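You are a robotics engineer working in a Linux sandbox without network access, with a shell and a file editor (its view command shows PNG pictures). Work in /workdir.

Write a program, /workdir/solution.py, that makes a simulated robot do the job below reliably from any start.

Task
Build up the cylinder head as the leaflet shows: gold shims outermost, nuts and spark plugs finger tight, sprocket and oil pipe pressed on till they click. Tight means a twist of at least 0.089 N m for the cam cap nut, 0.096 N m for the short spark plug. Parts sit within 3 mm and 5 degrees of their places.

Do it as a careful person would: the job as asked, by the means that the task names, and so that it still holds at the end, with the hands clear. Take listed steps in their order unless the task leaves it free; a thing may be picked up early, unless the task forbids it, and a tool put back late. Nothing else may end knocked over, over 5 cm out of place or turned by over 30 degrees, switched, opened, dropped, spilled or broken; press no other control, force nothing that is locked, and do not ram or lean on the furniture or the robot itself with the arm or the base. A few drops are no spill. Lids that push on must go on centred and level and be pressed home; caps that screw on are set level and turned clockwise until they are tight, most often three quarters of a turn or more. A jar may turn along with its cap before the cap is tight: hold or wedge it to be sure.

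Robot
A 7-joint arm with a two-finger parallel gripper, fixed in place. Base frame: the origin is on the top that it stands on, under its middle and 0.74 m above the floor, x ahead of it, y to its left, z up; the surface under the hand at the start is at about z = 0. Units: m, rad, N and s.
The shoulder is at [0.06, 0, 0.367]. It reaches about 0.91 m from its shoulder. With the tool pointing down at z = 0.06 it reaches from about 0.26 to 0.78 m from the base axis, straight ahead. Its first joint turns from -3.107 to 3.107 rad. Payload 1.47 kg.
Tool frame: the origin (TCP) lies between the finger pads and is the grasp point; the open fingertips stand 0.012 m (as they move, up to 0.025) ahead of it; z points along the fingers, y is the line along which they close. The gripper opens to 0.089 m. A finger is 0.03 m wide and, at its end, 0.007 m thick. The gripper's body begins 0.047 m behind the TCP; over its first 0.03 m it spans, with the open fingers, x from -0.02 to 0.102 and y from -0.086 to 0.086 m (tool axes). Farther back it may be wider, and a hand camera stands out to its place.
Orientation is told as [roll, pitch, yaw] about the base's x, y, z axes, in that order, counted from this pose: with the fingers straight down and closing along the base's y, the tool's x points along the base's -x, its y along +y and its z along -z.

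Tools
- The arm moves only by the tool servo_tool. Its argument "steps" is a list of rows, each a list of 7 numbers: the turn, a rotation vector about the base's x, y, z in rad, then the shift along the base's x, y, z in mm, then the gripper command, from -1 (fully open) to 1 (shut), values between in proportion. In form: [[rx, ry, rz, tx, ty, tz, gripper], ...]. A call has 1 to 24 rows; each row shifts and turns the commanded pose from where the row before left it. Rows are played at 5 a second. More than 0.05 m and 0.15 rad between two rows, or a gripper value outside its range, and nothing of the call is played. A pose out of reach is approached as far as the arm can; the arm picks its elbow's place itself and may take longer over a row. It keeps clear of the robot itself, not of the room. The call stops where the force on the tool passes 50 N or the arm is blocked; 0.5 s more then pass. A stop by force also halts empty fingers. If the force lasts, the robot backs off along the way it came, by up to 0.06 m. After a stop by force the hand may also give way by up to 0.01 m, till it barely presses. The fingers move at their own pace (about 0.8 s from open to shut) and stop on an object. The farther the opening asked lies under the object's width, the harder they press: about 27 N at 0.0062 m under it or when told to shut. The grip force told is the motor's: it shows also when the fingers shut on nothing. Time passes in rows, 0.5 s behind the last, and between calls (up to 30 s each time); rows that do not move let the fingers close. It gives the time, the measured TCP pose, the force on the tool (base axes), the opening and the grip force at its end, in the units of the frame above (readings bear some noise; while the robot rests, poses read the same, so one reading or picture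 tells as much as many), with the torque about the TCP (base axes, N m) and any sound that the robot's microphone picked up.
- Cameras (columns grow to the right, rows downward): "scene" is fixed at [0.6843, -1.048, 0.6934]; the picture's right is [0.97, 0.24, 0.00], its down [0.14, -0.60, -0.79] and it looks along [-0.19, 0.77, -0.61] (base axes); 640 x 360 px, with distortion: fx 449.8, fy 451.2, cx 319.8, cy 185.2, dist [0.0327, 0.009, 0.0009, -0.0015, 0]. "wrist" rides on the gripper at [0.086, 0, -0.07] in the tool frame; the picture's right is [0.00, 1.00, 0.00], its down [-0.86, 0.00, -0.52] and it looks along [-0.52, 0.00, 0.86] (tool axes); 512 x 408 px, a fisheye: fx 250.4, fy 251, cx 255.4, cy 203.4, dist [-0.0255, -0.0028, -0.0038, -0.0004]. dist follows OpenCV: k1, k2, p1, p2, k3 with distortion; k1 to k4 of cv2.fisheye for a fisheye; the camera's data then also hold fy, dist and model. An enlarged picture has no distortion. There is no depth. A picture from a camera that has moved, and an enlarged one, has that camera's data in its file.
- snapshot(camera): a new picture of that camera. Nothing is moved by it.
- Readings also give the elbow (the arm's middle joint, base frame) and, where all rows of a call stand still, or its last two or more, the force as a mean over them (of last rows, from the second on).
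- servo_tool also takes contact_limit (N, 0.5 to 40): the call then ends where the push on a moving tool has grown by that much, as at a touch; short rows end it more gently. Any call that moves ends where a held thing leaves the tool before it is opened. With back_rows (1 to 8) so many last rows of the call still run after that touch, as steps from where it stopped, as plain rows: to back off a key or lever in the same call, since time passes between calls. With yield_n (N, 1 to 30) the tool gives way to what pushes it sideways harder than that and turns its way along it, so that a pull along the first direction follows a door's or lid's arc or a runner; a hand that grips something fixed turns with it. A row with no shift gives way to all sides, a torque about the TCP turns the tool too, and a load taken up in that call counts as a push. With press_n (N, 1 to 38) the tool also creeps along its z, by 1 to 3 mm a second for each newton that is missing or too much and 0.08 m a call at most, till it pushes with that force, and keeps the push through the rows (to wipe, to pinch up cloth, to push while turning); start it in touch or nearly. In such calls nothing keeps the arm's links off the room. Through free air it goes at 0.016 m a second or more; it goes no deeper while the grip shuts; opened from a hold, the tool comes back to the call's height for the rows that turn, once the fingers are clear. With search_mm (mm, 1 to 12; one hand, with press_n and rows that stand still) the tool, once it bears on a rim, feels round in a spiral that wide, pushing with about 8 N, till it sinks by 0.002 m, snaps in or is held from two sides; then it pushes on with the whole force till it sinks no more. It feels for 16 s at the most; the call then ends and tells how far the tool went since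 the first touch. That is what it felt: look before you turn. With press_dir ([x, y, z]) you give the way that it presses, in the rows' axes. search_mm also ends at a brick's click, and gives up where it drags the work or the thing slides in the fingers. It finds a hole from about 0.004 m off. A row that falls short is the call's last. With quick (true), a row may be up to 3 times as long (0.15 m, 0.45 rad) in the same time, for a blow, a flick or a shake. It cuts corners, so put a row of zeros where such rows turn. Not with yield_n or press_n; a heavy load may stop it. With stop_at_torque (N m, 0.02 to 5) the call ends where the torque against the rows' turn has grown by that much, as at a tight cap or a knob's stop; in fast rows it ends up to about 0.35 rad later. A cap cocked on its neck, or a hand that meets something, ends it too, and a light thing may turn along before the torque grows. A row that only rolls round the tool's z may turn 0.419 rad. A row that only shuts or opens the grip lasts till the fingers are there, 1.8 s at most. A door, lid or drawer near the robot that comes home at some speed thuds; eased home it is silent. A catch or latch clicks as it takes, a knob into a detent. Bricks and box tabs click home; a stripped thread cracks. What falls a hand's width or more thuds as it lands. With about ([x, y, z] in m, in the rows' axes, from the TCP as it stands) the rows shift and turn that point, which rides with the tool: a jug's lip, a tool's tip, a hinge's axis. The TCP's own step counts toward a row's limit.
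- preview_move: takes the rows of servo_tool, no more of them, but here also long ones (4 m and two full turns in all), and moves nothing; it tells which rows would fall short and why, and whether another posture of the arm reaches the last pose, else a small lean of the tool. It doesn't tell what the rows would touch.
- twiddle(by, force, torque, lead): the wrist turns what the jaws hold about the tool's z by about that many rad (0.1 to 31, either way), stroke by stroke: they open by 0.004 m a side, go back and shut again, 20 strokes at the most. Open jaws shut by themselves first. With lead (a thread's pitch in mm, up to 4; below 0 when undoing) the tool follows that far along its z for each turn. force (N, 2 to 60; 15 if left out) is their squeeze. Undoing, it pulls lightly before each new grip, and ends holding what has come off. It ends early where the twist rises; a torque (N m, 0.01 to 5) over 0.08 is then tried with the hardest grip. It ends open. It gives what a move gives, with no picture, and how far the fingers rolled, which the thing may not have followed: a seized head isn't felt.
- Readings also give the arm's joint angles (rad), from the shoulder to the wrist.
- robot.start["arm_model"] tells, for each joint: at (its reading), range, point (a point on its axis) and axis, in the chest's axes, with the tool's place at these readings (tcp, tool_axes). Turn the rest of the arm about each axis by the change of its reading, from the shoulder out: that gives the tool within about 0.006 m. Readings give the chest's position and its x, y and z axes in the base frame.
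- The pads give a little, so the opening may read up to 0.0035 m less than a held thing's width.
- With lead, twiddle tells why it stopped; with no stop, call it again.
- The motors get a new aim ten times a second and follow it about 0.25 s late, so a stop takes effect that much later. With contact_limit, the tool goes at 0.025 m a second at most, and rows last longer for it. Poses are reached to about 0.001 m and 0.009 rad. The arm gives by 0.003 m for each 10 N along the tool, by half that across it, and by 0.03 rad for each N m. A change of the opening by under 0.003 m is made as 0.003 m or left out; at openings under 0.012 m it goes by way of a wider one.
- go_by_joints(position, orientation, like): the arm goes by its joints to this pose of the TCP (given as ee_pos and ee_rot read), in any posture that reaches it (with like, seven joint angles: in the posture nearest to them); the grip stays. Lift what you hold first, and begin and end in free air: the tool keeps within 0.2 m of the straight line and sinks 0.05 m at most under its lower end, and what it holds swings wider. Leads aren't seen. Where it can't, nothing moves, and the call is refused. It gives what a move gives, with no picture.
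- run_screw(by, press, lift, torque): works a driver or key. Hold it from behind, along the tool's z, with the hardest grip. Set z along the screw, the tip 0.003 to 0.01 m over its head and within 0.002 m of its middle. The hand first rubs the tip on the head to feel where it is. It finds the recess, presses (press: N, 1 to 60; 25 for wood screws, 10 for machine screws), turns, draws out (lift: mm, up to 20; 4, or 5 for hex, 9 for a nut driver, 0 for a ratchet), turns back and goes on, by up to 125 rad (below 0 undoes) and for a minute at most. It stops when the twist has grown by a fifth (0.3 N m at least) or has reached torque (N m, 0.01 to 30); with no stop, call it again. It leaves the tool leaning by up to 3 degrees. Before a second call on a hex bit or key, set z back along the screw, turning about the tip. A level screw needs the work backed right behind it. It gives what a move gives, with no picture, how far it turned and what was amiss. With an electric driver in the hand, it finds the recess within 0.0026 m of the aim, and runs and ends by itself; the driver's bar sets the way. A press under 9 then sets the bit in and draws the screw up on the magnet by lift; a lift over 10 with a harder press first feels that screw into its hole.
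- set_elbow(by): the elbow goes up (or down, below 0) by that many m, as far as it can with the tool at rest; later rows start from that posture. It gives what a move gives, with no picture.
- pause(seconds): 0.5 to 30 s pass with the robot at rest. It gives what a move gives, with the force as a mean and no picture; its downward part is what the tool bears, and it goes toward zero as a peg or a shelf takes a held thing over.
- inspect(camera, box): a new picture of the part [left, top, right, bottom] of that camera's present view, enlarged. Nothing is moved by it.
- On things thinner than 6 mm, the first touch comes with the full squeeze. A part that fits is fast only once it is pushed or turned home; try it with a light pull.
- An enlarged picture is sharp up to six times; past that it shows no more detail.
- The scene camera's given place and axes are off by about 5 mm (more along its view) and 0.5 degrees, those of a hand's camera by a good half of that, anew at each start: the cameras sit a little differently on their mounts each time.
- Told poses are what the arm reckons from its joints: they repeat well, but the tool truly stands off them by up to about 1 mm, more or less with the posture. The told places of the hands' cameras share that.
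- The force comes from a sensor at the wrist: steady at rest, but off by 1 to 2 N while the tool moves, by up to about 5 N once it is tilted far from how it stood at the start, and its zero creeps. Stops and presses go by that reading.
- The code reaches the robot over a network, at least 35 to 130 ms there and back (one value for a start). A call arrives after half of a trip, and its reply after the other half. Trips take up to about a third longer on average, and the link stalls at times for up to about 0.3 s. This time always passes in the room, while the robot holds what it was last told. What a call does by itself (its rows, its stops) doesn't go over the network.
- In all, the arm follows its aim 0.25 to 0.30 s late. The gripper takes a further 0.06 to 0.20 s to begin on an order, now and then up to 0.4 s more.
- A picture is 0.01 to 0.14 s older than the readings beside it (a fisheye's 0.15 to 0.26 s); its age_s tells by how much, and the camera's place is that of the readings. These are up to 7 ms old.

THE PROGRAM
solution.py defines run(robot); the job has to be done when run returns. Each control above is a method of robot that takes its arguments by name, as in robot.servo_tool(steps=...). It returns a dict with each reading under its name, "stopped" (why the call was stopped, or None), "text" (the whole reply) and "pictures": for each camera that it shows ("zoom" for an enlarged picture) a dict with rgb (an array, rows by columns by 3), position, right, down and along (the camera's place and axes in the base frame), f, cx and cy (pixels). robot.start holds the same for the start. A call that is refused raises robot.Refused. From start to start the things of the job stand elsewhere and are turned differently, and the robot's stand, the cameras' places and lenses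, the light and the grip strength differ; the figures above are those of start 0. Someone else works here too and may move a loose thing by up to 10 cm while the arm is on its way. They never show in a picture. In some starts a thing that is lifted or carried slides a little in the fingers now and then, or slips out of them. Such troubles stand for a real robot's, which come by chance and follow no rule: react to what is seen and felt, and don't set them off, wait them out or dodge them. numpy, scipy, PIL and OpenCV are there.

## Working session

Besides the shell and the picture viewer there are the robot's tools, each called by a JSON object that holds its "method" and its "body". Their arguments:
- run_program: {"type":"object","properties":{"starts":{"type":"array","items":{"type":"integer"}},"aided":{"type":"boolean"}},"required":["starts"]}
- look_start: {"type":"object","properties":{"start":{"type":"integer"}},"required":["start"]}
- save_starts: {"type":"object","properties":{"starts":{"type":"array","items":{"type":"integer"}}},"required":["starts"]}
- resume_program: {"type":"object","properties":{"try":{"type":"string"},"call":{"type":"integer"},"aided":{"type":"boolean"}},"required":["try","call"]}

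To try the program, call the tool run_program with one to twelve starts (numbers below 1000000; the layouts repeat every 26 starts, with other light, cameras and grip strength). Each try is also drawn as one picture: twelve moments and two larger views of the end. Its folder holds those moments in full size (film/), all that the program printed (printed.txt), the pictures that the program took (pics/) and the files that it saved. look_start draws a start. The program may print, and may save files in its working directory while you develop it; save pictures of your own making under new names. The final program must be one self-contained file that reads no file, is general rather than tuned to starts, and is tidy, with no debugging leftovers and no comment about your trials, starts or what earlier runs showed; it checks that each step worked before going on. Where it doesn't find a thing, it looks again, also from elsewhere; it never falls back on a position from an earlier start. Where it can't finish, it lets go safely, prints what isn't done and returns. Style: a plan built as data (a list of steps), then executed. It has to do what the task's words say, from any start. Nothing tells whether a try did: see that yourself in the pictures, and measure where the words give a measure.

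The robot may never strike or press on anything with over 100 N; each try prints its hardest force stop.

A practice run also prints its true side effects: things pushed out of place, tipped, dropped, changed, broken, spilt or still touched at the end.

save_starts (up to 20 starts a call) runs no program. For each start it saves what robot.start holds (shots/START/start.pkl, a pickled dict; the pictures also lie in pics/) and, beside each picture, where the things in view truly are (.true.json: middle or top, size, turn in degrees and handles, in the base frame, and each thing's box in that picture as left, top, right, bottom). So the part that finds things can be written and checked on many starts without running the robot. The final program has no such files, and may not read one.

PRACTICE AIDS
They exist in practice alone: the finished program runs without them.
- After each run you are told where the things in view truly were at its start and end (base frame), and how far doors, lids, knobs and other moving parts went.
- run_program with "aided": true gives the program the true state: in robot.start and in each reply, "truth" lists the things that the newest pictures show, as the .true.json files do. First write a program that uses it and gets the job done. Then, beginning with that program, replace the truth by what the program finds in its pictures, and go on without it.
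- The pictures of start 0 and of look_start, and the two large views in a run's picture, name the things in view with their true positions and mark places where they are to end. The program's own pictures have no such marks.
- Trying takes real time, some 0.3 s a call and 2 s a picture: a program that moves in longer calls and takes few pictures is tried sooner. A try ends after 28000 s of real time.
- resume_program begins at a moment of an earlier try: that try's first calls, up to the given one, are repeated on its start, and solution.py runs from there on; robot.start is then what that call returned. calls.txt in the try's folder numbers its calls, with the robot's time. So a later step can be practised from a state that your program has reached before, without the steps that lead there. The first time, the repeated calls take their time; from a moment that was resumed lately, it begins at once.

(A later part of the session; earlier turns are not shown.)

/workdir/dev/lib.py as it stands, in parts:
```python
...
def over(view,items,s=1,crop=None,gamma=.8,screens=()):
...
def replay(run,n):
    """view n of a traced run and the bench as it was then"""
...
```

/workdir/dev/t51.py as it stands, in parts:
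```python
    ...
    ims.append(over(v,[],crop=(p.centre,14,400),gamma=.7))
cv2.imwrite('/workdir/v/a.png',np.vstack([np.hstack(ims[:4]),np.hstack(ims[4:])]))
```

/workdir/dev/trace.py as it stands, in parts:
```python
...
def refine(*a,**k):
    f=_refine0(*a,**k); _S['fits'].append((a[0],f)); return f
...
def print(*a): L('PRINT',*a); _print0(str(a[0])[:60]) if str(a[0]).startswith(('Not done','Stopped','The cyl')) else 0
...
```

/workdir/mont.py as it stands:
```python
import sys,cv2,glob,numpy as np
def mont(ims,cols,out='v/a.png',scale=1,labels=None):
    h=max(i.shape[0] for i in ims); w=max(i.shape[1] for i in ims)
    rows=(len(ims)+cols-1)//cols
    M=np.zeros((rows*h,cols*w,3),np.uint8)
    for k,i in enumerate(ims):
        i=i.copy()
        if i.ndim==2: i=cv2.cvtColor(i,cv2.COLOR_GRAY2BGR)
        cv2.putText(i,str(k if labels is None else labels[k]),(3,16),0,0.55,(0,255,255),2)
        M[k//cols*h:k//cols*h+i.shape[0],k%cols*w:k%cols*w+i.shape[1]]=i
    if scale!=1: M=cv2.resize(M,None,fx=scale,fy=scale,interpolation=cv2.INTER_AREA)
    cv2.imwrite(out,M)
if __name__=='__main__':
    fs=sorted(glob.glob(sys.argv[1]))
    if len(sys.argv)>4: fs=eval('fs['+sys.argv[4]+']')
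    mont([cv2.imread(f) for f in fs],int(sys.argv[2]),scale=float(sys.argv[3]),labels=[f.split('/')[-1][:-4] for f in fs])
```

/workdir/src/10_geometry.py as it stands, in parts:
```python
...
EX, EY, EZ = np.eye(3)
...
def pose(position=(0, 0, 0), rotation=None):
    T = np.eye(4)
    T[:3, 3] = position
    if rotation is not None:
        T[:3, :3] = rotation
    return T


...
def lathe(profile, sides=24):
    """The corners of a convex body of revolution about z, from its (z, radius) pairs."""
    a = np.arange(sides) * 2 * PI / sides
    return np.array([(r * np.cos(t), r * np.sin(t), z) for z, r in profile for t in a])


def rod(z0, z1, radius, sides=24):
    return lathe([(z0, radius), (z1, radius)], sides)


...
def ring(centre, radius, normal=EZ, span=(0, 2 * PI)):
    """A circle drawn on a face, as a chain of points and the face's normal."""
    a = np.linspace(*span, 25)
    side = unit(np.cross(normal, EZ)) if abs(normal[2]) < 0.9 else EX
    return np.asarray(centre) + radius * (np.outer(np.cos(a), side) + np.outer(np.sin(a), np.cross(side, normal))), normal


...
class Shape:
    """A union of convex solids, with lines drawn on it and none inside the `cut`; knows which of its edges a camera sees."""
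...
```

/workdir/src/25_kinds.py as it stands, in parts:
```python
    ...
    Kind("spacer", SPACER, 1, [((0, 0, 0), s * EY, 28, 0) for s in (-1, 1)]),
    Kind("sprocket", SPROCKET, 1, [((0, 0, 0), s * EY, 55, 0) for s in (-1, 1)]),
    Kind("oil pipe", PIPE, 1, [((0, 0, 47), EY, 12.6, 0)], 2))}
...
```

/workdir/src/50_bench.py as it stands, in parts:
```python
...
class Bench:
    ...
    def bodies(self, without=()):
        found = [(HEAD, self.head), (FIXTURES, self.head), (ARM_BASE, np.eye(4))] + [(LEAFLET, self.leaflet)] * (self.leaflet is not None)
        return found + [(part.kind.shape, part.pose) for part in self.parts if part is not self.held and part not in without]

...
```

```bash
cd /workdir; sed -n '160,172p' runs/021_start13/log.txt | cut -c1-220; cat > dev/t52.py <<'E'
from lib import *
ims=[]
for n in (142,):
    v,b=replay('021_start0',n); p=[q for q in b.parts if q.kind.name=='sprocket'][0]
    ims.append(over(v,[],crop=(p.centre,36,700))); ims.append(over(v,[(p.kind.shape,p.pose)],crop=(p.centre,36,700)))
cv2.imwrite('/workdir/v/a.png',np.hstack(ims))
E
cd dev; python3 t52.py
```

```text
 650.5   verify 0.35 0.99 dropped 0
 650.5 stock nut(-304,33,21 z1.0) plug(136,49,26 z0.0) nut(-135,109,21 z1.0) plug(182,-7,25 z0.0) nut(-193,4,21 z1.0) shims ['g', 'b', 'g', 'b'] 1s
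 659.4 examine nut True (-194.2,5.4,21.5)z1.00 moved (-0.4,-0.4,-0.0) ev 94 94 39 25 21 m 0.96/0.96/0.52/0.39/0.35  TRUE-est(-0.2,-0.3,0.5) t180
 659.4 PLAN nut at (-50, 23) (-194.2,5.4,21.5)z1.00 seat c0.0 w13 0/0 o23 > 0/0 o23 at (-50.0,23.0,154.7) 0s
 664.1   track True 0.99 len126 moved (-0.3,-0.3,0.0)  TRUE-est(0.1,0.0,0.5) t180
 668.5   grip w13.2 0.91 dhand(-0.3,-0.0,-0.0) (-0.0,-0.0,-0.0)  TRUE-est(-0.3,0.1,0.5) t180
 672.6   seat 0.85/0.85 slid (0.6,-0.0,-0.5) dhand(0.0,-0.0,0.0) (-0.0,0.0,0.0) head 0.77 (-1.1,0.4,0.3) off (1.5,-0.5,22.1)  TRUE-est(0.2,0.2,0.1) t180
 674.7   seat 0.85/0.87 slid (0.1,-0.0,-0.2) dhand(0.0,-0.0,-0.0) (-0.0,-0.0,-0.0) head 0.74 (-0.2,-0.2,0.5) off (-0.5,-0.2,11.6)  TRUE-est(-0.5,-0.6,-0.6) t180
 677.9    said ['stopped in row 5: TOUCH'] at (-51.4,22.6,154.2) F (0.2,-0.4,0.7) w13.2
 677.9   push True gap 6.1 aside 0.7 F (0.2,-0.4,0.7)
 685.6    said ['fingers rolled: 2.199', 'strokes: 2'] at (-51.2,22.9,154.2) F (-0.4,-0.3,0.4) w21.3
 686.6   gauge views 1 best 0.92 head 0.87 gap -0.5 aside 0.3  TRUE-est(-0.6,-0.2,1.0) t180
 692.8 examine nut True (-305.4,33.5,21.5)z1.00 moved (-0.2,-0.7,-0.1) ev 90 90 25 35 27 m 0.95/0.95/0.40/0.49/0.43  TRUE-est(0.1,-0.3,0.5) t0
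```

View /workdir/v/a.png

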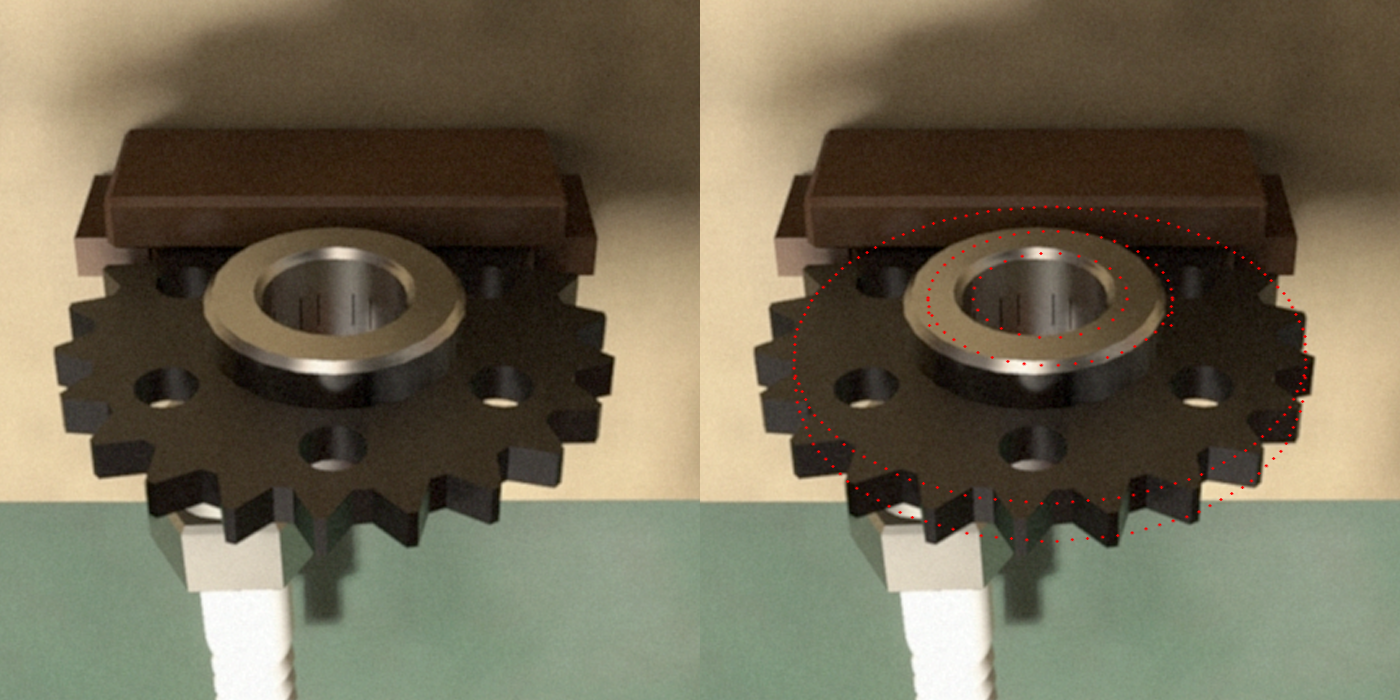

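```bash
cd /workdir; cat > dev/t52.py <<'E'
from lib import *
v,b=replay('021_start0',142); p=[q for q in b.parts if q.kind.name=='sprocket'][0]
def mk(ro,c,h,rb,ci):
    return Shape([lathe([(-h,ro-c),(-h+c,ro),(h-c,ro),(h,ro-c)]), rod(-2.2, 2.2, 27)], [ring((0, 0, s * h), rb, s * EZ) for s in (-1, 1)],cut=Shape([rod(-3,3,30)]),spacing=1.0)
res=[]
for ro in (12.6,13,13.4):
  for c in (.7,1.):
    for rb in (7.2,7.7,8.1):
      sh=mk(ro,c,7,rb,0); f=refine(sh,p.pose,[v],slack=(3,3,.5,.01,.01,.03),screens=b.bodies([p])); res.append((f.match,ro,c,rb,f,sh))
res.sort(key=lambda r:-r[0])
for r in res[:8]: print('%.2f'%r[0],r[1:4],r[4].length,r[4].pose[:3,3]-p.pose[:3,3])
f,sh=res[0][4:]
cv2.imwrite('/workdir/v/a.png',over(v,[(sh,f.pose)],crop=(p.centre,20,700)))
E
cd dev; python3 t52.py
```

```text
0.95 (13, 0.7, 8.1) 97.80614575765455 [ 1.55 -0.54  0.06]
0.94 (13, 1.0, 8.1) 98.21276355703749 [ 1.56 -0.68  0.1 ]
0.93 (13.4, 1.0, 8.1) 99.46581500234997 [ 1.53 -0.42 -0.04]
0.93 (13.4, 0.7, 8.1) 99.05919720296701 [ 1.52 -0.28 -0.09]
0.88 (12.6, 0.7, 8.1) 96.553094312342 [ 1.53 -0.71  0.1 ]
0.87 (13.4, 0.7, 7.2) 93.4204656990608 [1.56 0.11 0.04]
0.83 (12.6, 1.0, 8.1) 96.95971211172503 [ 1.54 -0.8   0.12]
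0.82 (13, 1.0, 7.7) 95.7066606664125 [ 1.64 -0.76  0.1 ]
```

View /workdir/v/a.png

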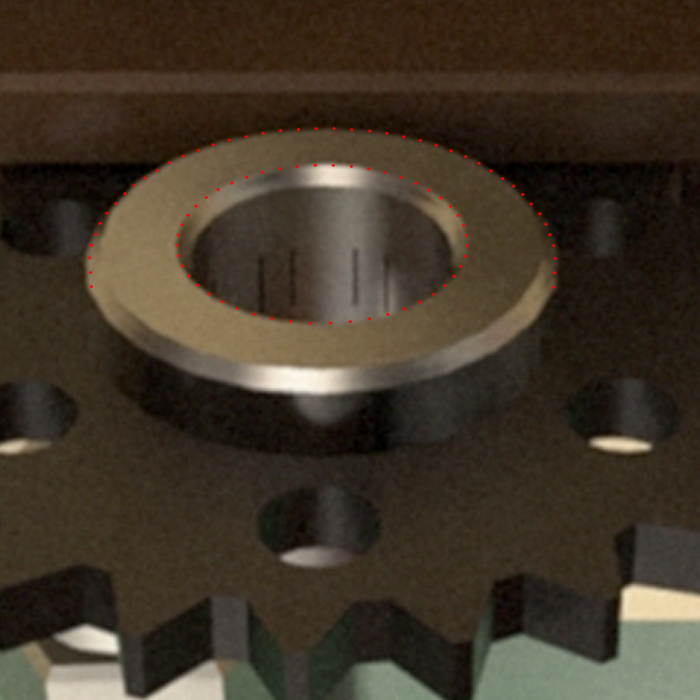

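```bash
cd /workdir; for s in 0 4 13 1; do echo == $s; awk '/PLAN (gold|blue)/{p=1} /PLAN camshaft/{p=0} p' runs/021_start$s/log.txt | cut -c1-190 | head -75; done
```

```text
== 0
 255.7 PLAN gold shim at (-78, 0) (-305.0,-26.4,25.0)z1.00 seat c0.7 w22 0/0 o32 > 0/0 o30 at (-78.0,0.0,114.1) 3s
 264.1   track True 0.88 len75 moved (-0.2,0.8,0.0)  TRUE-est(0.7,-0.3,-0.0) t0
 268.5   grip w22.4 0.74 dhand(-0.8,-0.1,-0.0) (0.0,-0.2,0.0)  TRUE-est(0.1,-1.0,-0.1) t0
 274.2   seat 0.80/0.92 slid (0.8,-0.0,-1.0) dhand(-0.0,-0.0,-0.0) (-0.0,-0.0,-0.0) head 0.35 (0.1,-0.8,0.3) off (-0.3,0.6,14.8)  TRUE-est(-0.1,0.7,1.0) t1
 275.6   seat 0.48/0.90 slid (0.8,0.0,-0.9) dhand(0.8,0.0,-1.0) (-0.0,-3.1,-0.0) head 0.41 (-0.2,-0.4,0.5) off (-1.1,0.3,5.3)  TRUE-est(0.9,-0.3,-0.8) t1
 276.9   seat 0.92/0.95 slid (0.7,0.0,-0.7) dhand(0.0,0.0,-0.0) (-0.0,-0.0,-0.0) head 0.47 (-0.4,-0.2,0.5) off (0.6,-0.7,5.2)  TRUE-est(1.5,0.5,-0.7) t4
 278.4   seat 0.92/0.95 slid (0.6,0.0,-0.6) dhand(0.0,0.0,-0.0) (-0.0,-0.0,0.0) head 0.40 (-0.1,-0.1,0.3) off (0.1,0.3,4.4)  TRUE-est(0.7,0.5,-0.7) t4
 281.2    said ['stopped in row 3: TOUCH'] at (-77.9,-0.3,114.0) F (-0.0,-0.2,0.5) w22.4
 281.2   push True gap 3.4 aside 1.0 F (-0.0,-0.2,0.5)
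 283.3   gauge views 1 best 0.91 head 0.50 gap 2.0 aside 0.0  TRUE-est(-0.4,0.6,-2.0) t0
 283.3 PLAN blue shim at (-22, 0) (-258.0,-26.4,25.0)z1.00 seat c0.4 w22 0/0 o32 > 0/0 o30 at (-22.0,0.0,114.1) 2s
 290.0   track True 0.85 len75 moved (-0.3,0.4,0.0)  TRUE-est(0.8,-0.1,-0.0) t0
 294.5   grip w22.4 0.78 dhand(-0.6,0.1,-0.0) (0.0,-0.2,-0.0)  TRUE-est(1.2,-0.5,-0.1) t1
 301.0   seat 0.79/0.90 slid (0.7,-0.0,-0.9) dhand(-0.0,-0.0,-0.0) (-0.0,-0.0,-0.0) head 0.59 (-0.9,-0.2,1.0) off (1.4,0.4,14.5)  TRUE-est(0.3,-0.0,0.5) t1
 302.3   seat 0.64/0.78 slid (-0.2,-0.0,0.2) dhand(-0.0,-0.0,-0.0) (-0.0,-0.0,-0.0) head 0.70 (-0.7,-0.1,0.9) off (-0.1,0.2,4.4)  TRUE-est(0.6,0.1,0.7) t1
 305.2    said ['stopped in row 5: TOUCH'] at (-23.6,-0.8,113.5) F (0.1,0.1,0.5) w22.4
 305.2   push True gap 1.9 aside 1.0 F (0.1,0.1,0.5)
 307.9   gauge views 1 best 0.92 head 0.53 gap 1.2 aside 0.1  TRUE-est(0.6,-0.4,-1.2) t0
 307.9 PLAN blue shim at (22, 0) (-164.0,-26.4,25.0)z1.00 seat c0.3 w22 0/0 o32 > 0/0 o30 at (22.0,-0.0,114.1) 2s
 315.5   track True 0.92 len75 moved (-0.5,0.3,0.0)  TRUE-est(1.0,-0.1,-0.0) t0
 319.9   grip w22.4 0.84 dhand(-0.5,0.2,-0.0) (0.0,-0.2,-0.0)  TRUE-est(0.5,-0.2,-0.1) t0
 324.4   seat 0.82/0.89 slid (0.2,-0.1,-0.3) dhand(-0.0,-0.0,-0.0) (0.0,-0.0,-0.0) head 0.73 (-0.6,-0.2,1.0) off (1.7,1.0,14.3)  TRUE-est(0.8,0.4,0.7) t1
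 325.7   seat 0.53/0.88 slid (0.1,-0.1,-0.3) dhand(-0.0,-0.0,-0.0) (0.0,-0.0,0.0) head 0.55 (-0.8,-1.1,1.1) off (0.0,0.0,4.7)  TRUE-est(0.7,0.4,0.1) t1
 328.9    said ['stopped in row 5: TOUCH'] at (21.5,-1.2,113.4) F (-0.1,-0.3,0.4) w22.4
 328.9   push True gap 0.7 aside 0.2 F (-0.1,-0.3,0.4)
 331.0   gauge views 1 best 0.76 head 0.64 gap 1.0 aside 0.1  TRUE-est(0.6,-0.5,-1.0) t0
 331.0 PLAN gold shim at (78, 0) (-211.0,-26.4,25.0)z1.00 seat c0.3 w22 0/0 o32 > 0/0 o30 at (78.0,-0.0,114.1) 2s
 338.8   track True 0.89 len75 moved (-0.2,0.3,0.0)  TRUE-est(0.7,-0.0,-0.0) t0
 343.3   grip w22.0 0.79 dhand(-0.0,0.0,-0.0) (0.0,-0.2,0.0)  TRUE-est(1.0,-0.3,-0.1) t1
 348.0   seat 0.83/0.89 slid (0.8,-0.0,-1.0) dhand(-0.0,-0.0,-0.0) (-0.0,-0.0,0.0) head 0.72 (-0.8,-0.4,0.5) off (1.3,0.6,14.7)  TRUE-est(0.3,-0.0,0.6) t1
 349.5   seat 0.76/0.82 slid (0.1,-0.0,-0.1) dhand(-0.0,-0.0,-0.0) (0.0,-0.0,0.0) head 0.78 (-0.7,-0.2,0.3) off (-0.3,0.0,4.9)  TRUE-est(0.7,0.3,0.7) t1
 352.4    said ['stopped in row 5: TOUCH'] at (77.3,-1.0,113.3) F (-0.1,-0.4,0.4) w22.0
 352.4   push True gap 0.7 aside 1.0 F (-0.1,-0.4,0.4)
 354.7   gauge views 1 best 0.97 head 0.77 gap -0.3 aside 0.0  TRUE-est(-0.4,0.4,0.3) t0
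== 4
 210.9 PLAN gold shim at (-78, 0) (-305.0,-26.4,25.0)z1.00 seat c0.3 w22 0/0 o32 > 0/0 o30 at (-78.0,0.0,114.1) 1s
 218.9   track True 0.99 len75 moved (-0.2,-1.0,0.0)  TRUE-est(-0.2,-0.2,-0.0) t0
 223.2   grip w22.1 0.98 dhand(0.2,0.7,0.0) (0.0,-0.1,0.0)  TRUE-est(0.8,-0.0,-0.0) t0
 228.3   seat 0.94/0.96 slid (-0.4,-0.0,0.5) dhand(0.0,-0.0,0.0) (-0.0,0.0,-0.0) head 0.81 (-0.6,-0.3,-0.4) off (0.6,0.5,16.0)  TRUE-est(-0.3,0.4,0.4) t0
 229.5   seat 0.94/0.94 slid (-0.1,-0.0,0.1) dhand(0.0,-0.0,0.0) (0.0,-0.0,-0.0) head 0.80 (-0.3,-0.3,-0.4) off (-0.5,-0.2,4.5)  TRUE-est(-0.6,0.2,0.0) t1
 232.4    said ['stopped in row 5: TOUCH'] at (-78.3,-0.0,111.9) F (0.1,0.0,0.7) w22.1
 232.4   push True gap 0.7 aside 0.4 F (0.1,0.0,0.7)
 234.4   gauge views 1 best 0.97 head 0.82 gap 1.9 aside 0.0  TRUE-est(-0.5,-0.4,-1.9) t0
 234.4 PLAN blue shim at (-22, 0) (-258.0,-26.4,25.0)z1.00 seat c0.3 w22 0/0 o32 > 0/0 o30 at (-22.0,0.0,114.1) 1s
 240.8   track True 0.99 len75 moved (-0.6,-0.9,0.0)  TRUE-est(0.2,-0.3,-0.0) t0
 245.5    said ['stopped in row 1: the held thing left the tool; the commanded pose is now the measured one'] at (-259.7,-27.3,51.0) F (-0.0,0.2,1.2) w0.0
 247.5 PRINT blue shim at (-22, 0): the fingers did not get it
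 247.5 PLAN blue shim at (-22, 0) (-164.0,-26.4,25.0)z1.00 seat c0.3 w22 0/0 o32 > 0/0 o30 at (-22.0,0.0,114.1) 3s
 251.1   track True 0.98 len75 moved (-0.2,-1.1,0.0)  TRUE-est(-0.3,0.1,-0.0) t0
 255.4   grip w22.1 0.99 dhand(-0.1,0.7,-0.0) (0.0,-0.1,-0.0)  TRUE-est(0.5,0.8,-0.0) t1
 259.7   seat 0.92/0.92 slid (-0.1,-0.0,0.1) dhand(-0.0,-0.0,-0.0) (0.0,-0.0,-0.0) head 0.64 (-0.0,0.2,-0.9) off (0.4,-0.4,15.9)  TRUE-est(-0.6,-0.0,-0.0) t0
 260.9   seat 0.89/0.92 slid (-0.3,-0.0,0.5) dhand(0.0,-0.0,0.0) (0.0,-0.0,-0.0) head 0.76 (-0.2,0.0,-0.7) off (0.0,0.3,4.7)  TRUE-est(-0.2,0.4,0.0) t1
 263.6    said ['stopped in row 5: TOUCH'] at (-21.9,0.2,112.0) F (-0.1,0.1,0.5) w22.1
 263.6   push True gap 1.1 aside 0.5 F (-0.1,0.1,0.5)
 266.2   gauge views 1 best 0.88 head 0.75 gap 1.0 aside 0.0  TRUE-est(-0.4,-0.3,-1.0) t0
 274.6 examine blue shim True (-246.6,-22.9,17.0)z1.00 moved (-4.3,12.0,-8.0) ev -48 12 m 0.18/0.37  TRUE-est(3.1,-1.6,4.0) t26
 274.6 PLAN blue shim at (22, 0) (-246.6,-22.9,17.0)z1.00 seat c1.7 w22 0/0 o27 > 0/0 o30 at (16.2,-1.6,114.1) 1s
 279.6   track True 0.73 len60 moved (0.9,-1.6,0.0)  TRUE-est(2.3,0.0,4.0) t26
 283.8   grip w22.1 0.69 dhand(0.4,0.6,0.0) (0.0,-0.0,0.0)  TRUE-est(1.8,-0.4,4.0) t25
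 291.6   seat 0.40/0.71 slid (-0.6,0.0,-2.0) dhand(-0.6,0.0,-1.9) (-0.0,-17.2,-0.0) head 0.59 (0.0,0.0,-0.8) off (2.1,-0.5,18.5)  TRUE-est(-3.1,-2.1,2.4) t25
 293.3   seat 0.67/0.79 slid (0.1,0.1,-0.3) dhand(0.0,0.0,0.0) (-0.0,-0.0,0.0) head 0.82 (1.8,-1.5,-0.4) off (-1.8,1.1,4.3)  TRUE-est(-1.9,-1.3,3.1) t10
 294.5   seat 0.66/0.79 slid (-0.4,0.1,0.2) dhand(-0.3,0.1,0.2) (-0.0,-8.6,-0.0) head 0.80 (1.2,-1.3,-0.6) off (1.0,0.2,4.1)  TRUE-est(-2.1,-1.6,3.4) t11
 295.9   seat 0.61/0.82 slid (0.3,0.0,0.3) dhand(0.0,0.0,0.0) (-0.0,-0.0,-0.0) head 0.78 (1.6,-1.6,-0.4) off (-0.0,0.4,5.0)  TRUE-est(-1.4,-1.7,4.4) t8
 298.4    said ['stopped in row 3: TOUCH'] at (27.0,-1.4,115.9) F (-0.2,0.4,1.2) w22.1
 315.6    said ['the tool went since the first touch: [-0.0082, -0.0006, -0.0015]'] at (26.6,6.3,113.9) F (0.0,0.7,7.2) w22.1
 316.6   push True gap 3.1 aside 7.4 F (0.1,0.4,4.3)
 326.6   gauge views 2 best 0.64 head 0.75/0.80 gap -0.2 aside 0.2  TRUE-est(-1.0,5.5,1.2) t0
 326.6 PLAN gold shim at (78, 0) (-211.0,-26.4,25.0)z1.00 seat c0.3 w22 0/0 o32 > 0/0 o30 at (78.0,0.0,114.1) 2s
 333.9   track True 0.71 len75 moved (1.4,-2.1,-0.0)  TRUE-est(-0.3,-1.0,0.0) t0
 340.8 PRINT gold shim at (78, 0): the fingers did not get it
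 347.4 examine gold shim True (-206.0,-28.7,24.9)z1.00 moved (0.1,3.6,-0.1) ev 36 12 m 0.90/0.55  TRUE-est(0.1,0.1,0.1) t0
 347.4 PLAN gold shim at (78, 0) (-206.0,-28.7,24.9)z1.00 seat c0.3 w22 0/0 o32 > 0/0 o30 at (78.0,0.0,114.1) 1s
 350.4   track True 0.99 len75 moved (0.9,-0.5,0.0)  TRUE-est(-0.8,0.6,0.1) t0
 354.7   grip w22.3 0.98 dhand(0.0,0.7,-0.0) (-0.0,-0.0,0.0)  TRUE-est(-0.1,0.7,0.1) t0
 359.4   seat 0.95/0.95 slid (-0.6,-0.0,0.7) dhand(-0.0,-0.0,-0.0) (-0.0,0.0,0.0) head 0.62 (0.3,-1.6,-0.9) off (-1.1,2.7,15.6)  TRUE-est(-0.3,0.5,0.4) t1
 360.6   seat 0.94/0.97 slid (-0.0,-0.0,0.1) dhand(0.0,-0.0,0.0) (-0.0,-0.0,-0.0) head 0.63 (0.0,0.0,-0.3) off (-1.0,0.9,4.7)  TRUE-est(-0.7,0.5,-0.3) t0
 361.8   seat 0.97/0.97 slid (-0.0,-0.0,0.1) dhand(0.0,-0.0,0.0) (-0.0,-0.0,0.0) head 0.62 (-0.3,0.5,-0.4) off (-0.2,-0.1,4.6)  TRUE-est(-1.2,-0.0,-0.1) t0
 364.5    said ['stopped in row 4: TOUCH'] at (77.1,0.4,112.0) F (0.1,-0.1,0.5) w22.3
 364.5   push True gap 1.4 aside 0.8 F (0.1,-0.1,0.5)
 367.2   gauge views 1 best 0.98 head 0.61 gap 0.4 aside 0.0  TRUE-est(-0.6,0.4,-0.4) t0
== 13
 313.3 PLAN gold shim at (-78, 0) (-305.0,-26.4,25.0)z1.00 seat c0.9 w22 10/0 o32 > 10/0 o30 at (-83.8,-3.4,115.7) 3s
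 322.0   track True 0.99 len75 moved (0.2,-0.2,0.0)  TRUE-est(-0.6,-0.1,-0.0) t0
 326.4   grip w22.4 0.77 dhand(-0.1,0.4,-0.0) (0.0,-0.1,0.0)  TRUE-est(-0.7,-0.9,-0.0) t1
 333.2   seat 0.76/0.93 slid (-0.7,-0.1,1.0) dhand(-0.7,-0.1,1.0) (0.0,-3.5,0.0) head 0.82 (-0.5,0.1,0.6) off (1.8,0.3,14.2)  TRUE-est(-0.7,-1.2,1.3) t2
 334.4   seat 0.80/0.87 slid (0.8,-0.1,-0.8) dhand(-0.0,-0.0,-0.0) (0.0,-0.0,0.0) head 0.71 (0.1,-0.0,0.6) off (-0.6,-0.4,4.8)  TRUE-est(-0.9,-0.5,1.6) t4
 337.7    said ['stopped in row 5: TOUCH'] at (-83.4,-4.0,114.6) F (0.1,-0.5,1.0) w22.4
 337.7   push True gap -0.4 aside 0.7 F (0.1,-0.5,1.0)
 339.7   gauge views 1 best 0.90 head 0.75 gap 2.1 aside 0.1  TRUE-est(-1.4,-1.0,-2.1) t0
 339.7 PLAN blue shim at (-22, 0) (-258.0,-26.4,25.0)z1.00 seat c0.5 w22 0/0 o32 > 0/0 o30 at (-22.0,0.0,114.1) 2s
 345.9   track True 0.82 len75 moved (-0.1,-0.3,0.0)  TRUE-est(-0.3,-0.1,-0.0) t0
 350.1   grip w22.4 0.91 dhand(0.2,0.1,-0.0) (0.0,-0.2,0.0)  TRUE-est(-0.6,0.2,-0.1) t0
 355.1   seat 0.88/0.94 slid (0.0,-0.0,-0.0) dhand(-0.0,-0.0,-0.0) (0.0,-0.0,0.0) head 0.76 (-0.2,0.1,0.4) off (1.0,0.4,14.9)  TRUE-est(0.1,-0.6,-0.3) t1
 356.3   seat 0.84/0.92 slid (-0.6,-0.1,0.7) dhand(0.0,-0.0,0.0) (0.0,-0.0,-0.0) head 0.76 (-0.1,-0.2,0.8) off (0.2,0.7,4.0)  TRUE-est(-0.3,-0.7,0.2) t1
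 359.3    said ['stopped in row 5: TOUCH'] at (-22.6,-1.1,112.0) F (-0.4,-0.5,0.2) w22.4
 359.3   push True gap -0.5 aside 1.1 F (-0.4,-0.5,0.2)
 361.5   gauge views 1 best 0.90 head 0.75 gap 0.6 aside 0.1  TRUE-est(-1.4,-1.0,-0.6) t0
 361.5 PLAN blue shim at (22, 0) (-164.0,-26.4,25.0)z1.00 seat c0.3 w22 0/0 o32 > 0/0 o30 at (22.0,0.0,114.1) 2s
 369.1   track True 0.96 len75 moved (-0.0,-0.4,0.0)  TRUE-est(-0.4,-0.2,-0.0) t0
 373.5   grip w21.9 0.90 dhand(0.1,0.1,-0.0) (-0.0,-0.2,0.0)  TRUE-est(0.1,-0.4,-0.1) t0
 378.2   seat 0.83/0.91 slid (0.0,-0.0,0.0) dhand(0.0,-0.0,-0.0) (0.0,-0.0,0.0) head 0.82 (-0.6,0.1,0.6) off (0.8,1.0,14.8)  TRUE-est(-0.5,-0.2,-0.4) t0
 379.6   seat 0.82/0.97 slid (0.8,-0.1,-0.7) dhand(0.0,0.0,-0.0) (0.0,-0.0,-0.0) head 0.80 (-0.4,0.1,0.5) off (-0.3,-0.3,4.7)  TRUE-est(-0.5,-0.0,-0.2) t0
 382.6    said ['stopped in row 5: TOUCH'] at (21.6,-0.4,112.0) F (-0.3,-0.2,0.6) w21.9
 382.6   push True gap 0.0 aside 0.5 F (-0.3,-0.2,0.6)
 384.6   gauge views 1 best 0.88 head 0.78 gap 1.0 aside 0.2  TRUE-est(-0.4,-1.1,-1.0) t0
 384.6 PLAN gold shim at (78, 0) (-211.0,-26.4,25.0)z1.00 seat c0.3 w22 0/0 o32 > 0/0 o30 at (78.0,0.0,114.1) 1s
 391.9   track True 0.97 len75 moved (-0.2,-0.6,0.0)  TRUE-est(-0.2,0.2,-0.0) t0
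 396.3   grip w22.4 0.91 dhand(-0.3,-0.0,-0.0) (-0.0,-0.2,0.0)  TRUE-est(-0.4,-0.0,-0.1) t0
 402.5   seat 0.90/0.89 slid (0.1,0.0,-0.0) dhand(0.0,0.0,0.0) (-0.0,-0.0,0.0) head 0.81 (-0.5,-0.3,0.2) off (1.2,0.0,15.4)  TRUE-est(0.1,-0.1,0.3) t1
 403.8   seat 0.88/0.92 slid (-0.2,-0.1,0.2) dhand(0.0,-0.0,0.0) (-0.0,-0.0,0.0) head 0.81 (-0.5,-0.1,0.4) off (0.0,-0.1,4.3)  TRUE-est(0.2,-0.2,0.2) t1
 406.6    said ['stopped in row 5: TOUCH'] at (77.1,0.1,112.0) F (-0.4,-0.3,0.5) w22.4
 406.6   push True gap -0.2 aside 0.2 F (-0.4,-0.3,0.5)
 408.6   gauge views 1 best 0.94 head 0.76 gap 0.4 aside 0.0  TRUE-est(-1.4,-0.3,-0.4) t0
== 1
```

```bash
cd /workdir; grep -n "spacer" runs/021_start13/log.txt runs/021_start4/log.txt | cut -c1-200; grep -n -A3 "PLAN spacer" runs/021_start4/log.txt runs/021_start13/log.txt| cut -c1-200; grep -n "examine cap" runs/021_start*/log.txt | cut -c1-230; cat dev/t44.py; cat dev/t25.py; cat dev/par.sh; cat dev/t40.py
```

```text
runs/021_start13/log.txt:192: 750.0 PLAN spacer at (109, 0) (225.2,3.6,35.0)z0.00 seat c1.0 w28 0/0 o38 > 0/0 o36 at (120.7,0.0,124.0) 2s
runs/021_start4/log.txt:155: 588.5 PLAN spacer at (109, 0) (225.2,3.6,35.0)z0.00 seat c1.2 w28 20/0 o36 > 20/0 o36 at (112.9,0.0,126.5) 1s
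runs/021_start4/log.txt:159: 606.6 PRINT spacer at (109, 0): the head is not where it was
runs/021_start4/log.txt:164: 636.5 examine spacer False (224.6,3.1,34.8)z-0.00 moved (0.0,0.0,0.0) ev 2 56 118 m 0.90/0.62/0.67  TRUE-est(-0.2,0.1,0.2) t90
runs/021_start4/log.txt:173: 707.3 PRINT Stopped: no spacer was found.
runs/021_start4/log.txt:174: 709.3 PRINT Not done: spacer at (109, 0); sprocket at (122, 0); oil pipe at (0, 35); plug at (-50, -64); plug at (50, -64)
runs/021_start4/log.txt:155: 588.5 PLAN spacer at (109, 0) (225.2,3.6,35.0)z0.00 seat c1.2 w28 20/0 o36 > 20/0 o36 at (112.9,0.0,126.5) 1s
runs/021_start4/log.txt-156- 598.5   track True 0.86 len129 moved (0.0,0.1,-0.0)  TRUE-est(-0.8,-0.6,0.0) t90
runs/021_start4/log.txt-157- 602.5   grip w28.1 0.77 dhand(0.2,0.7,0.1) (-0.0,-0.1,0.0)  TRUE-est(-1.1,0.1,0.1) t90
runs/021_start4/log.txt-158- 606.6   seat 0.80/0.85 slid (-1.2,-0.1,1.1) dhand(-0.0,-0.0,-0.0) (-0.0,-0.0,0.0) head 0.30 (0.3,2.0,-0.0) off (43.2,-2.0,-1.3)  TRUE-est(-1.1,-0.0,0.3) t90
--
runs/021_start13/log.txt:192: 750.0 PLAN spacer at (109, 0) (225.2,3.6,35.0)z0.00 seat c1.0 w28 0/0 o38 > 0/0 o36 at (120.7,0.0,124.0) 2s
runs/021_start13/log.txt-193- 763.3   track True 0.85 len129 moved (-0.3,-0.9,0.0)  TRUE-est(-0.2,-0.2,-0.0) t90
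runs/021_start13/log.txt-194- 767.7   grip w28.1 0.81 dhand(-0.6,0.0,-0.0) (-0.0,0.0,-0.0)  TRUE-est(0.4,0.1,-0.1) t90
runs/021_start13/log.txt-195- 770.2   seat 0.76/0.79 slid (0.2,-0.0,-0.0) dhand(0.0,-0.0,0.0) (-0.0,0.0,-0.0) head 0.52 (-0.6,-0.7,0.1) off (44.5,0.5,-0.3)  TRUE-est(-0.2,-0.3,0.2) t90
runs/021_start0/log.txt:97: 384.3 examine cap True (-307.0,138.3,24.6)z-1.00 moved (0.1,-0.5,0.0) ev 99 90 100 66 17 49 61 9 68 12 m 0.49/0.48/0.52/0.31/0.22  TRUE-est(1.8,0.7,0.4) t0
runs/021_start0/log.txt:104: 417.6 examine cap True (-204.0,13.6,24.9)z1.00 moved (0.7,0.4,0.3) ev 126 115 116 92 96 61 47 72 40 38 m 0.56/0.52/0.54/0.40/0.42  TRUE-est(0.6,1.3,0.1) t0
runs/021_start0/log.txt:112: 449.7 examine cap True (-242.9,129.1,24.2)z-0.00 moved (-4.2,-2.8,0.2) ev 33 92 25 73 52 24 53 16 2 -21 m 0.38/0.52/0.36/0.37/0.34  TRUE-est(1.7,0.8,-0.2) t90
runs/021_start13/log.txt:101: 436.3 examine cap True (-191.9,156.1,24.5)z1.00 moved (0.4,0.2,-0.2) ev 213 213 77 43 73 81 75 49 62 22 m 0.88/0.89/0.41/0.28/0.33  TRUE-est(-0.3,-0.0,0.5) t0
runs/021_start13/log.txt:111: 469.9 examine cap True (-221.3,-143.5,9.6)z-0.00 moved (0.5,-0.4,0.6) ev 220 220 153 124 82 221 32 23 43 15 m 0.91/0.91/0.64/0.64/0.48  TRUE-est(-0.3,-0.3,-0.6) t90
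runs/021_start13/log.txt:120: 506.6 examine cap True (421.6,18.9,9.2)z-0.00 moved (-0.7,0.4,0.2) ev 179 178 -6 79 104 -12 12 -5 23 -13 m 0.82/0.81/0.29/0.44/0.57  TRUE-est(0.0,-0.7,-0.2) t90
runs/021_start13/log.txt:128: 537.0 examine cap True (422.1,-83.4,9.3)z1.00 moved (-1.5,1.2,-0.2) ev 180 174 -9 -26 -22 -34 -21 -27 -7 -12 m 0.91/0.89/0.24/0.18/0.25  TRUE-est(0.4,-0.4,0.7) t0
runs/021_start4/log.txt:94: 400.8 examine cap True (-173.2,110.3,24.4)z1.00 moved (2.3,-0.3,-0.2) ev 249 249 113 56 91 10 50 65 4 43 m 0.97/0.97/0.48/0.32/0.40  TRUE-est(0.1,-0.3,0.6) t0
runs/021_start4/log.txt:105: 436.5 examine cap True (-327.6,177.5,20.4)z0.94 moved (0.0,-1.9,-0.8) ev 217 218 167 14 14 35 34 40 -5 3 m 0.88/0.85/0.66/0.30/0.27  TRUE-est(-0.1,-0.0,-0.4) t20
from t41 import *
CASES=[(1,'nut',(-351,58)),(6,'nut',(-286,182)),(7,'nut',(-351,92)),(4,'plug',(260,-115)),(11,'tappet',(-70,203)),(6,'cap',(-386,133)),(12,'plug',(276,-115))]
for s,n,uv in CASES:
    b,p=prepared(s,n,uv); pl=Planner(b); step=[t for t in build_plan() if t.kind is p.kind][0]; out=[]; t=time.time()
    for k in range(4):
        m=pl.move_for(p,step)
        if m is None: out.append('NONE'); break
        out.append(('' if m.to_seat else 'down ')+desc(b,m,p)+' pick%.1f skew%.0f %.0fs'%(m.pick.cost,m.hold.skew,time.time()-t)); t=time.time()
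        if m.to_seat: break
        p.pose=settled(p.kind,m.put.tool@inv(m.hold.tool),b.head); p.troubles+=1; out[-1]+=' z%.0f'%p.pose[2,2]
    print(s,n,' | '.join(out),flush=True)
from t20 import *
for s in map(int,sys.argv[1:]):
    d,H,vs,bodies=setup(s); t=time.time()
    F=find_parts({KINDS[n]:KINDS[n].count for n in ('plug','tappet','nut','cap')},vs,H,bodies,(-400,400),(-170,230))
    out=[]
    for k,f in sorted(F,key=lambda f:f[0].name):
        tr=[t for t in things(s) if t['name'].split()[-1]==k.name]
        c=apply(f.pose,k.shape.centre); tilt=np.degrees(np.arccos(f.pose[2,2].clip(-1,1)))
        m=[t for t in tr if np.linalg.norm(np.array(t['centre'])*1000-c)<12]
        e,dt=(np.linalg.norm(np.array(m[0]['centre'])*1000-c),tilt-m[0]['tilt']) if m else (0,0)
        out.append('%s%.0f%s'%(k.name[0],f.evidence,('' if e<2.5 and abs(dt)<4 else '*e%.0f,t%d'%(e,dt)) if m else '(%d,%d,%d t%d)'%(*apply(inv(H),c),tilt)))
    print(s,len(F),'%.0fs'%(time.time()-t),' '.join(out),flush=True)
    pickle.dump([(k.name,f.pose) for k,f in F],open(f'/workdir/v/parts{s}.pkl','wb'))
#!/bin/sh
export OMP_NUM_THREADS=1 OPENBLAS_NUM_THREADS=1
python3 $1 0 1 3 4 5 6 7 13 18 > /tmp/a.txt 2>&1 & python3 $1 8 9 10 11 12 15 24 20 34 > /tmp/b.txt 2>&1; wait; cat /tmp/a.txt /tmp/b.txt
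# offline planner test: whole plan on the surveyed layouts
from t20 import *
class FakeHand: pass
def bench_of(s):
    d=survey(s); H=d['head']; st=pickle.load(open(f'/workdir/shots/{s%26}/start.pkl','rb'))
    h=FakeHand(); h.arm=Kinematics(st); h.opening=40; h.aim=shift(400,0,300)@downward(0)
    b=Bench(h); b.head=H; b.leaflet=np.load(f'/workdir/v/leaf{s}.npy')
    b.parts=[Part(KINDS[n],H@T) for n,T in HOMES]+[Part(SHIMS[k%2],H@T) for k,T in enumerate(SHIM_POSTS)]+[Part(KINDS[n],T) for n,T in pickle.load(open(f'/workdir/v/parts{s}.pkl','rb'))]
    return b
def lean(T): return '%d/%d'%(np.degrees(np.arctan2(T[2,0],-T[2,2])),np.degrees(np.arcsin(T[2,1])))
def desc(b,m,p):
    return 'c%.1f w%d %s>%s'%(m.cost,m.hold.width,lean(m.pick.tool),lean(m.put.tool))
if __name__=='__main__':
  for s in map(int,sys.argv[1:]):
    b=bench_of(s); pl=Planner(b); T0=time.time(); line=[]
    for step in build_plan():
        loose=sorted([p for p in b.parts if p.kind is step.kind and not p.fitted],key=lambda p:-abs(p.pose[2,2]))
        if not loose: print(s,step,'missing'); continue
        p=loose[0]; z0=p.pose[2,2]; where='(%d,%d)'%tuple(apply(inv(b.head),p.centre)[:2]); out=[]; t=time.time()
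        for k in range(4):
            m=pl.move_for(p,step)
            if m is None: out.append('NONE'); break
            out.append(('' if m.to_seat else 'down ')+desc(b,m,p))
            if m.to_seat: break
            p.pose=settled(p.kind,m.put.tool@inv(m.hold.tool),b.head); p.troubles+=1; out[-1]+=' z%.0f'%p.pose[2,2]
        if m and step.thread and step.stands:
            p.pose=step.pose_at(b.head,step.thread); p.fitted=True
            if pl.move_for(p,step) is None: out.append('NOSCREW')
        if len(out)>1 or m is None or m.cost>2.6 or time.time()-t>15: line.append('%s%s z%.0f %.0fs '%(step.kind.name,where,z0,time.time()-t)+' | '.join(out))
        p.pose=step.pose_at(b.head,0); p.fitted=True
    print(s,'%.0fs'%(time.time()-T0),'\n    '.join(line),flush=True)
```

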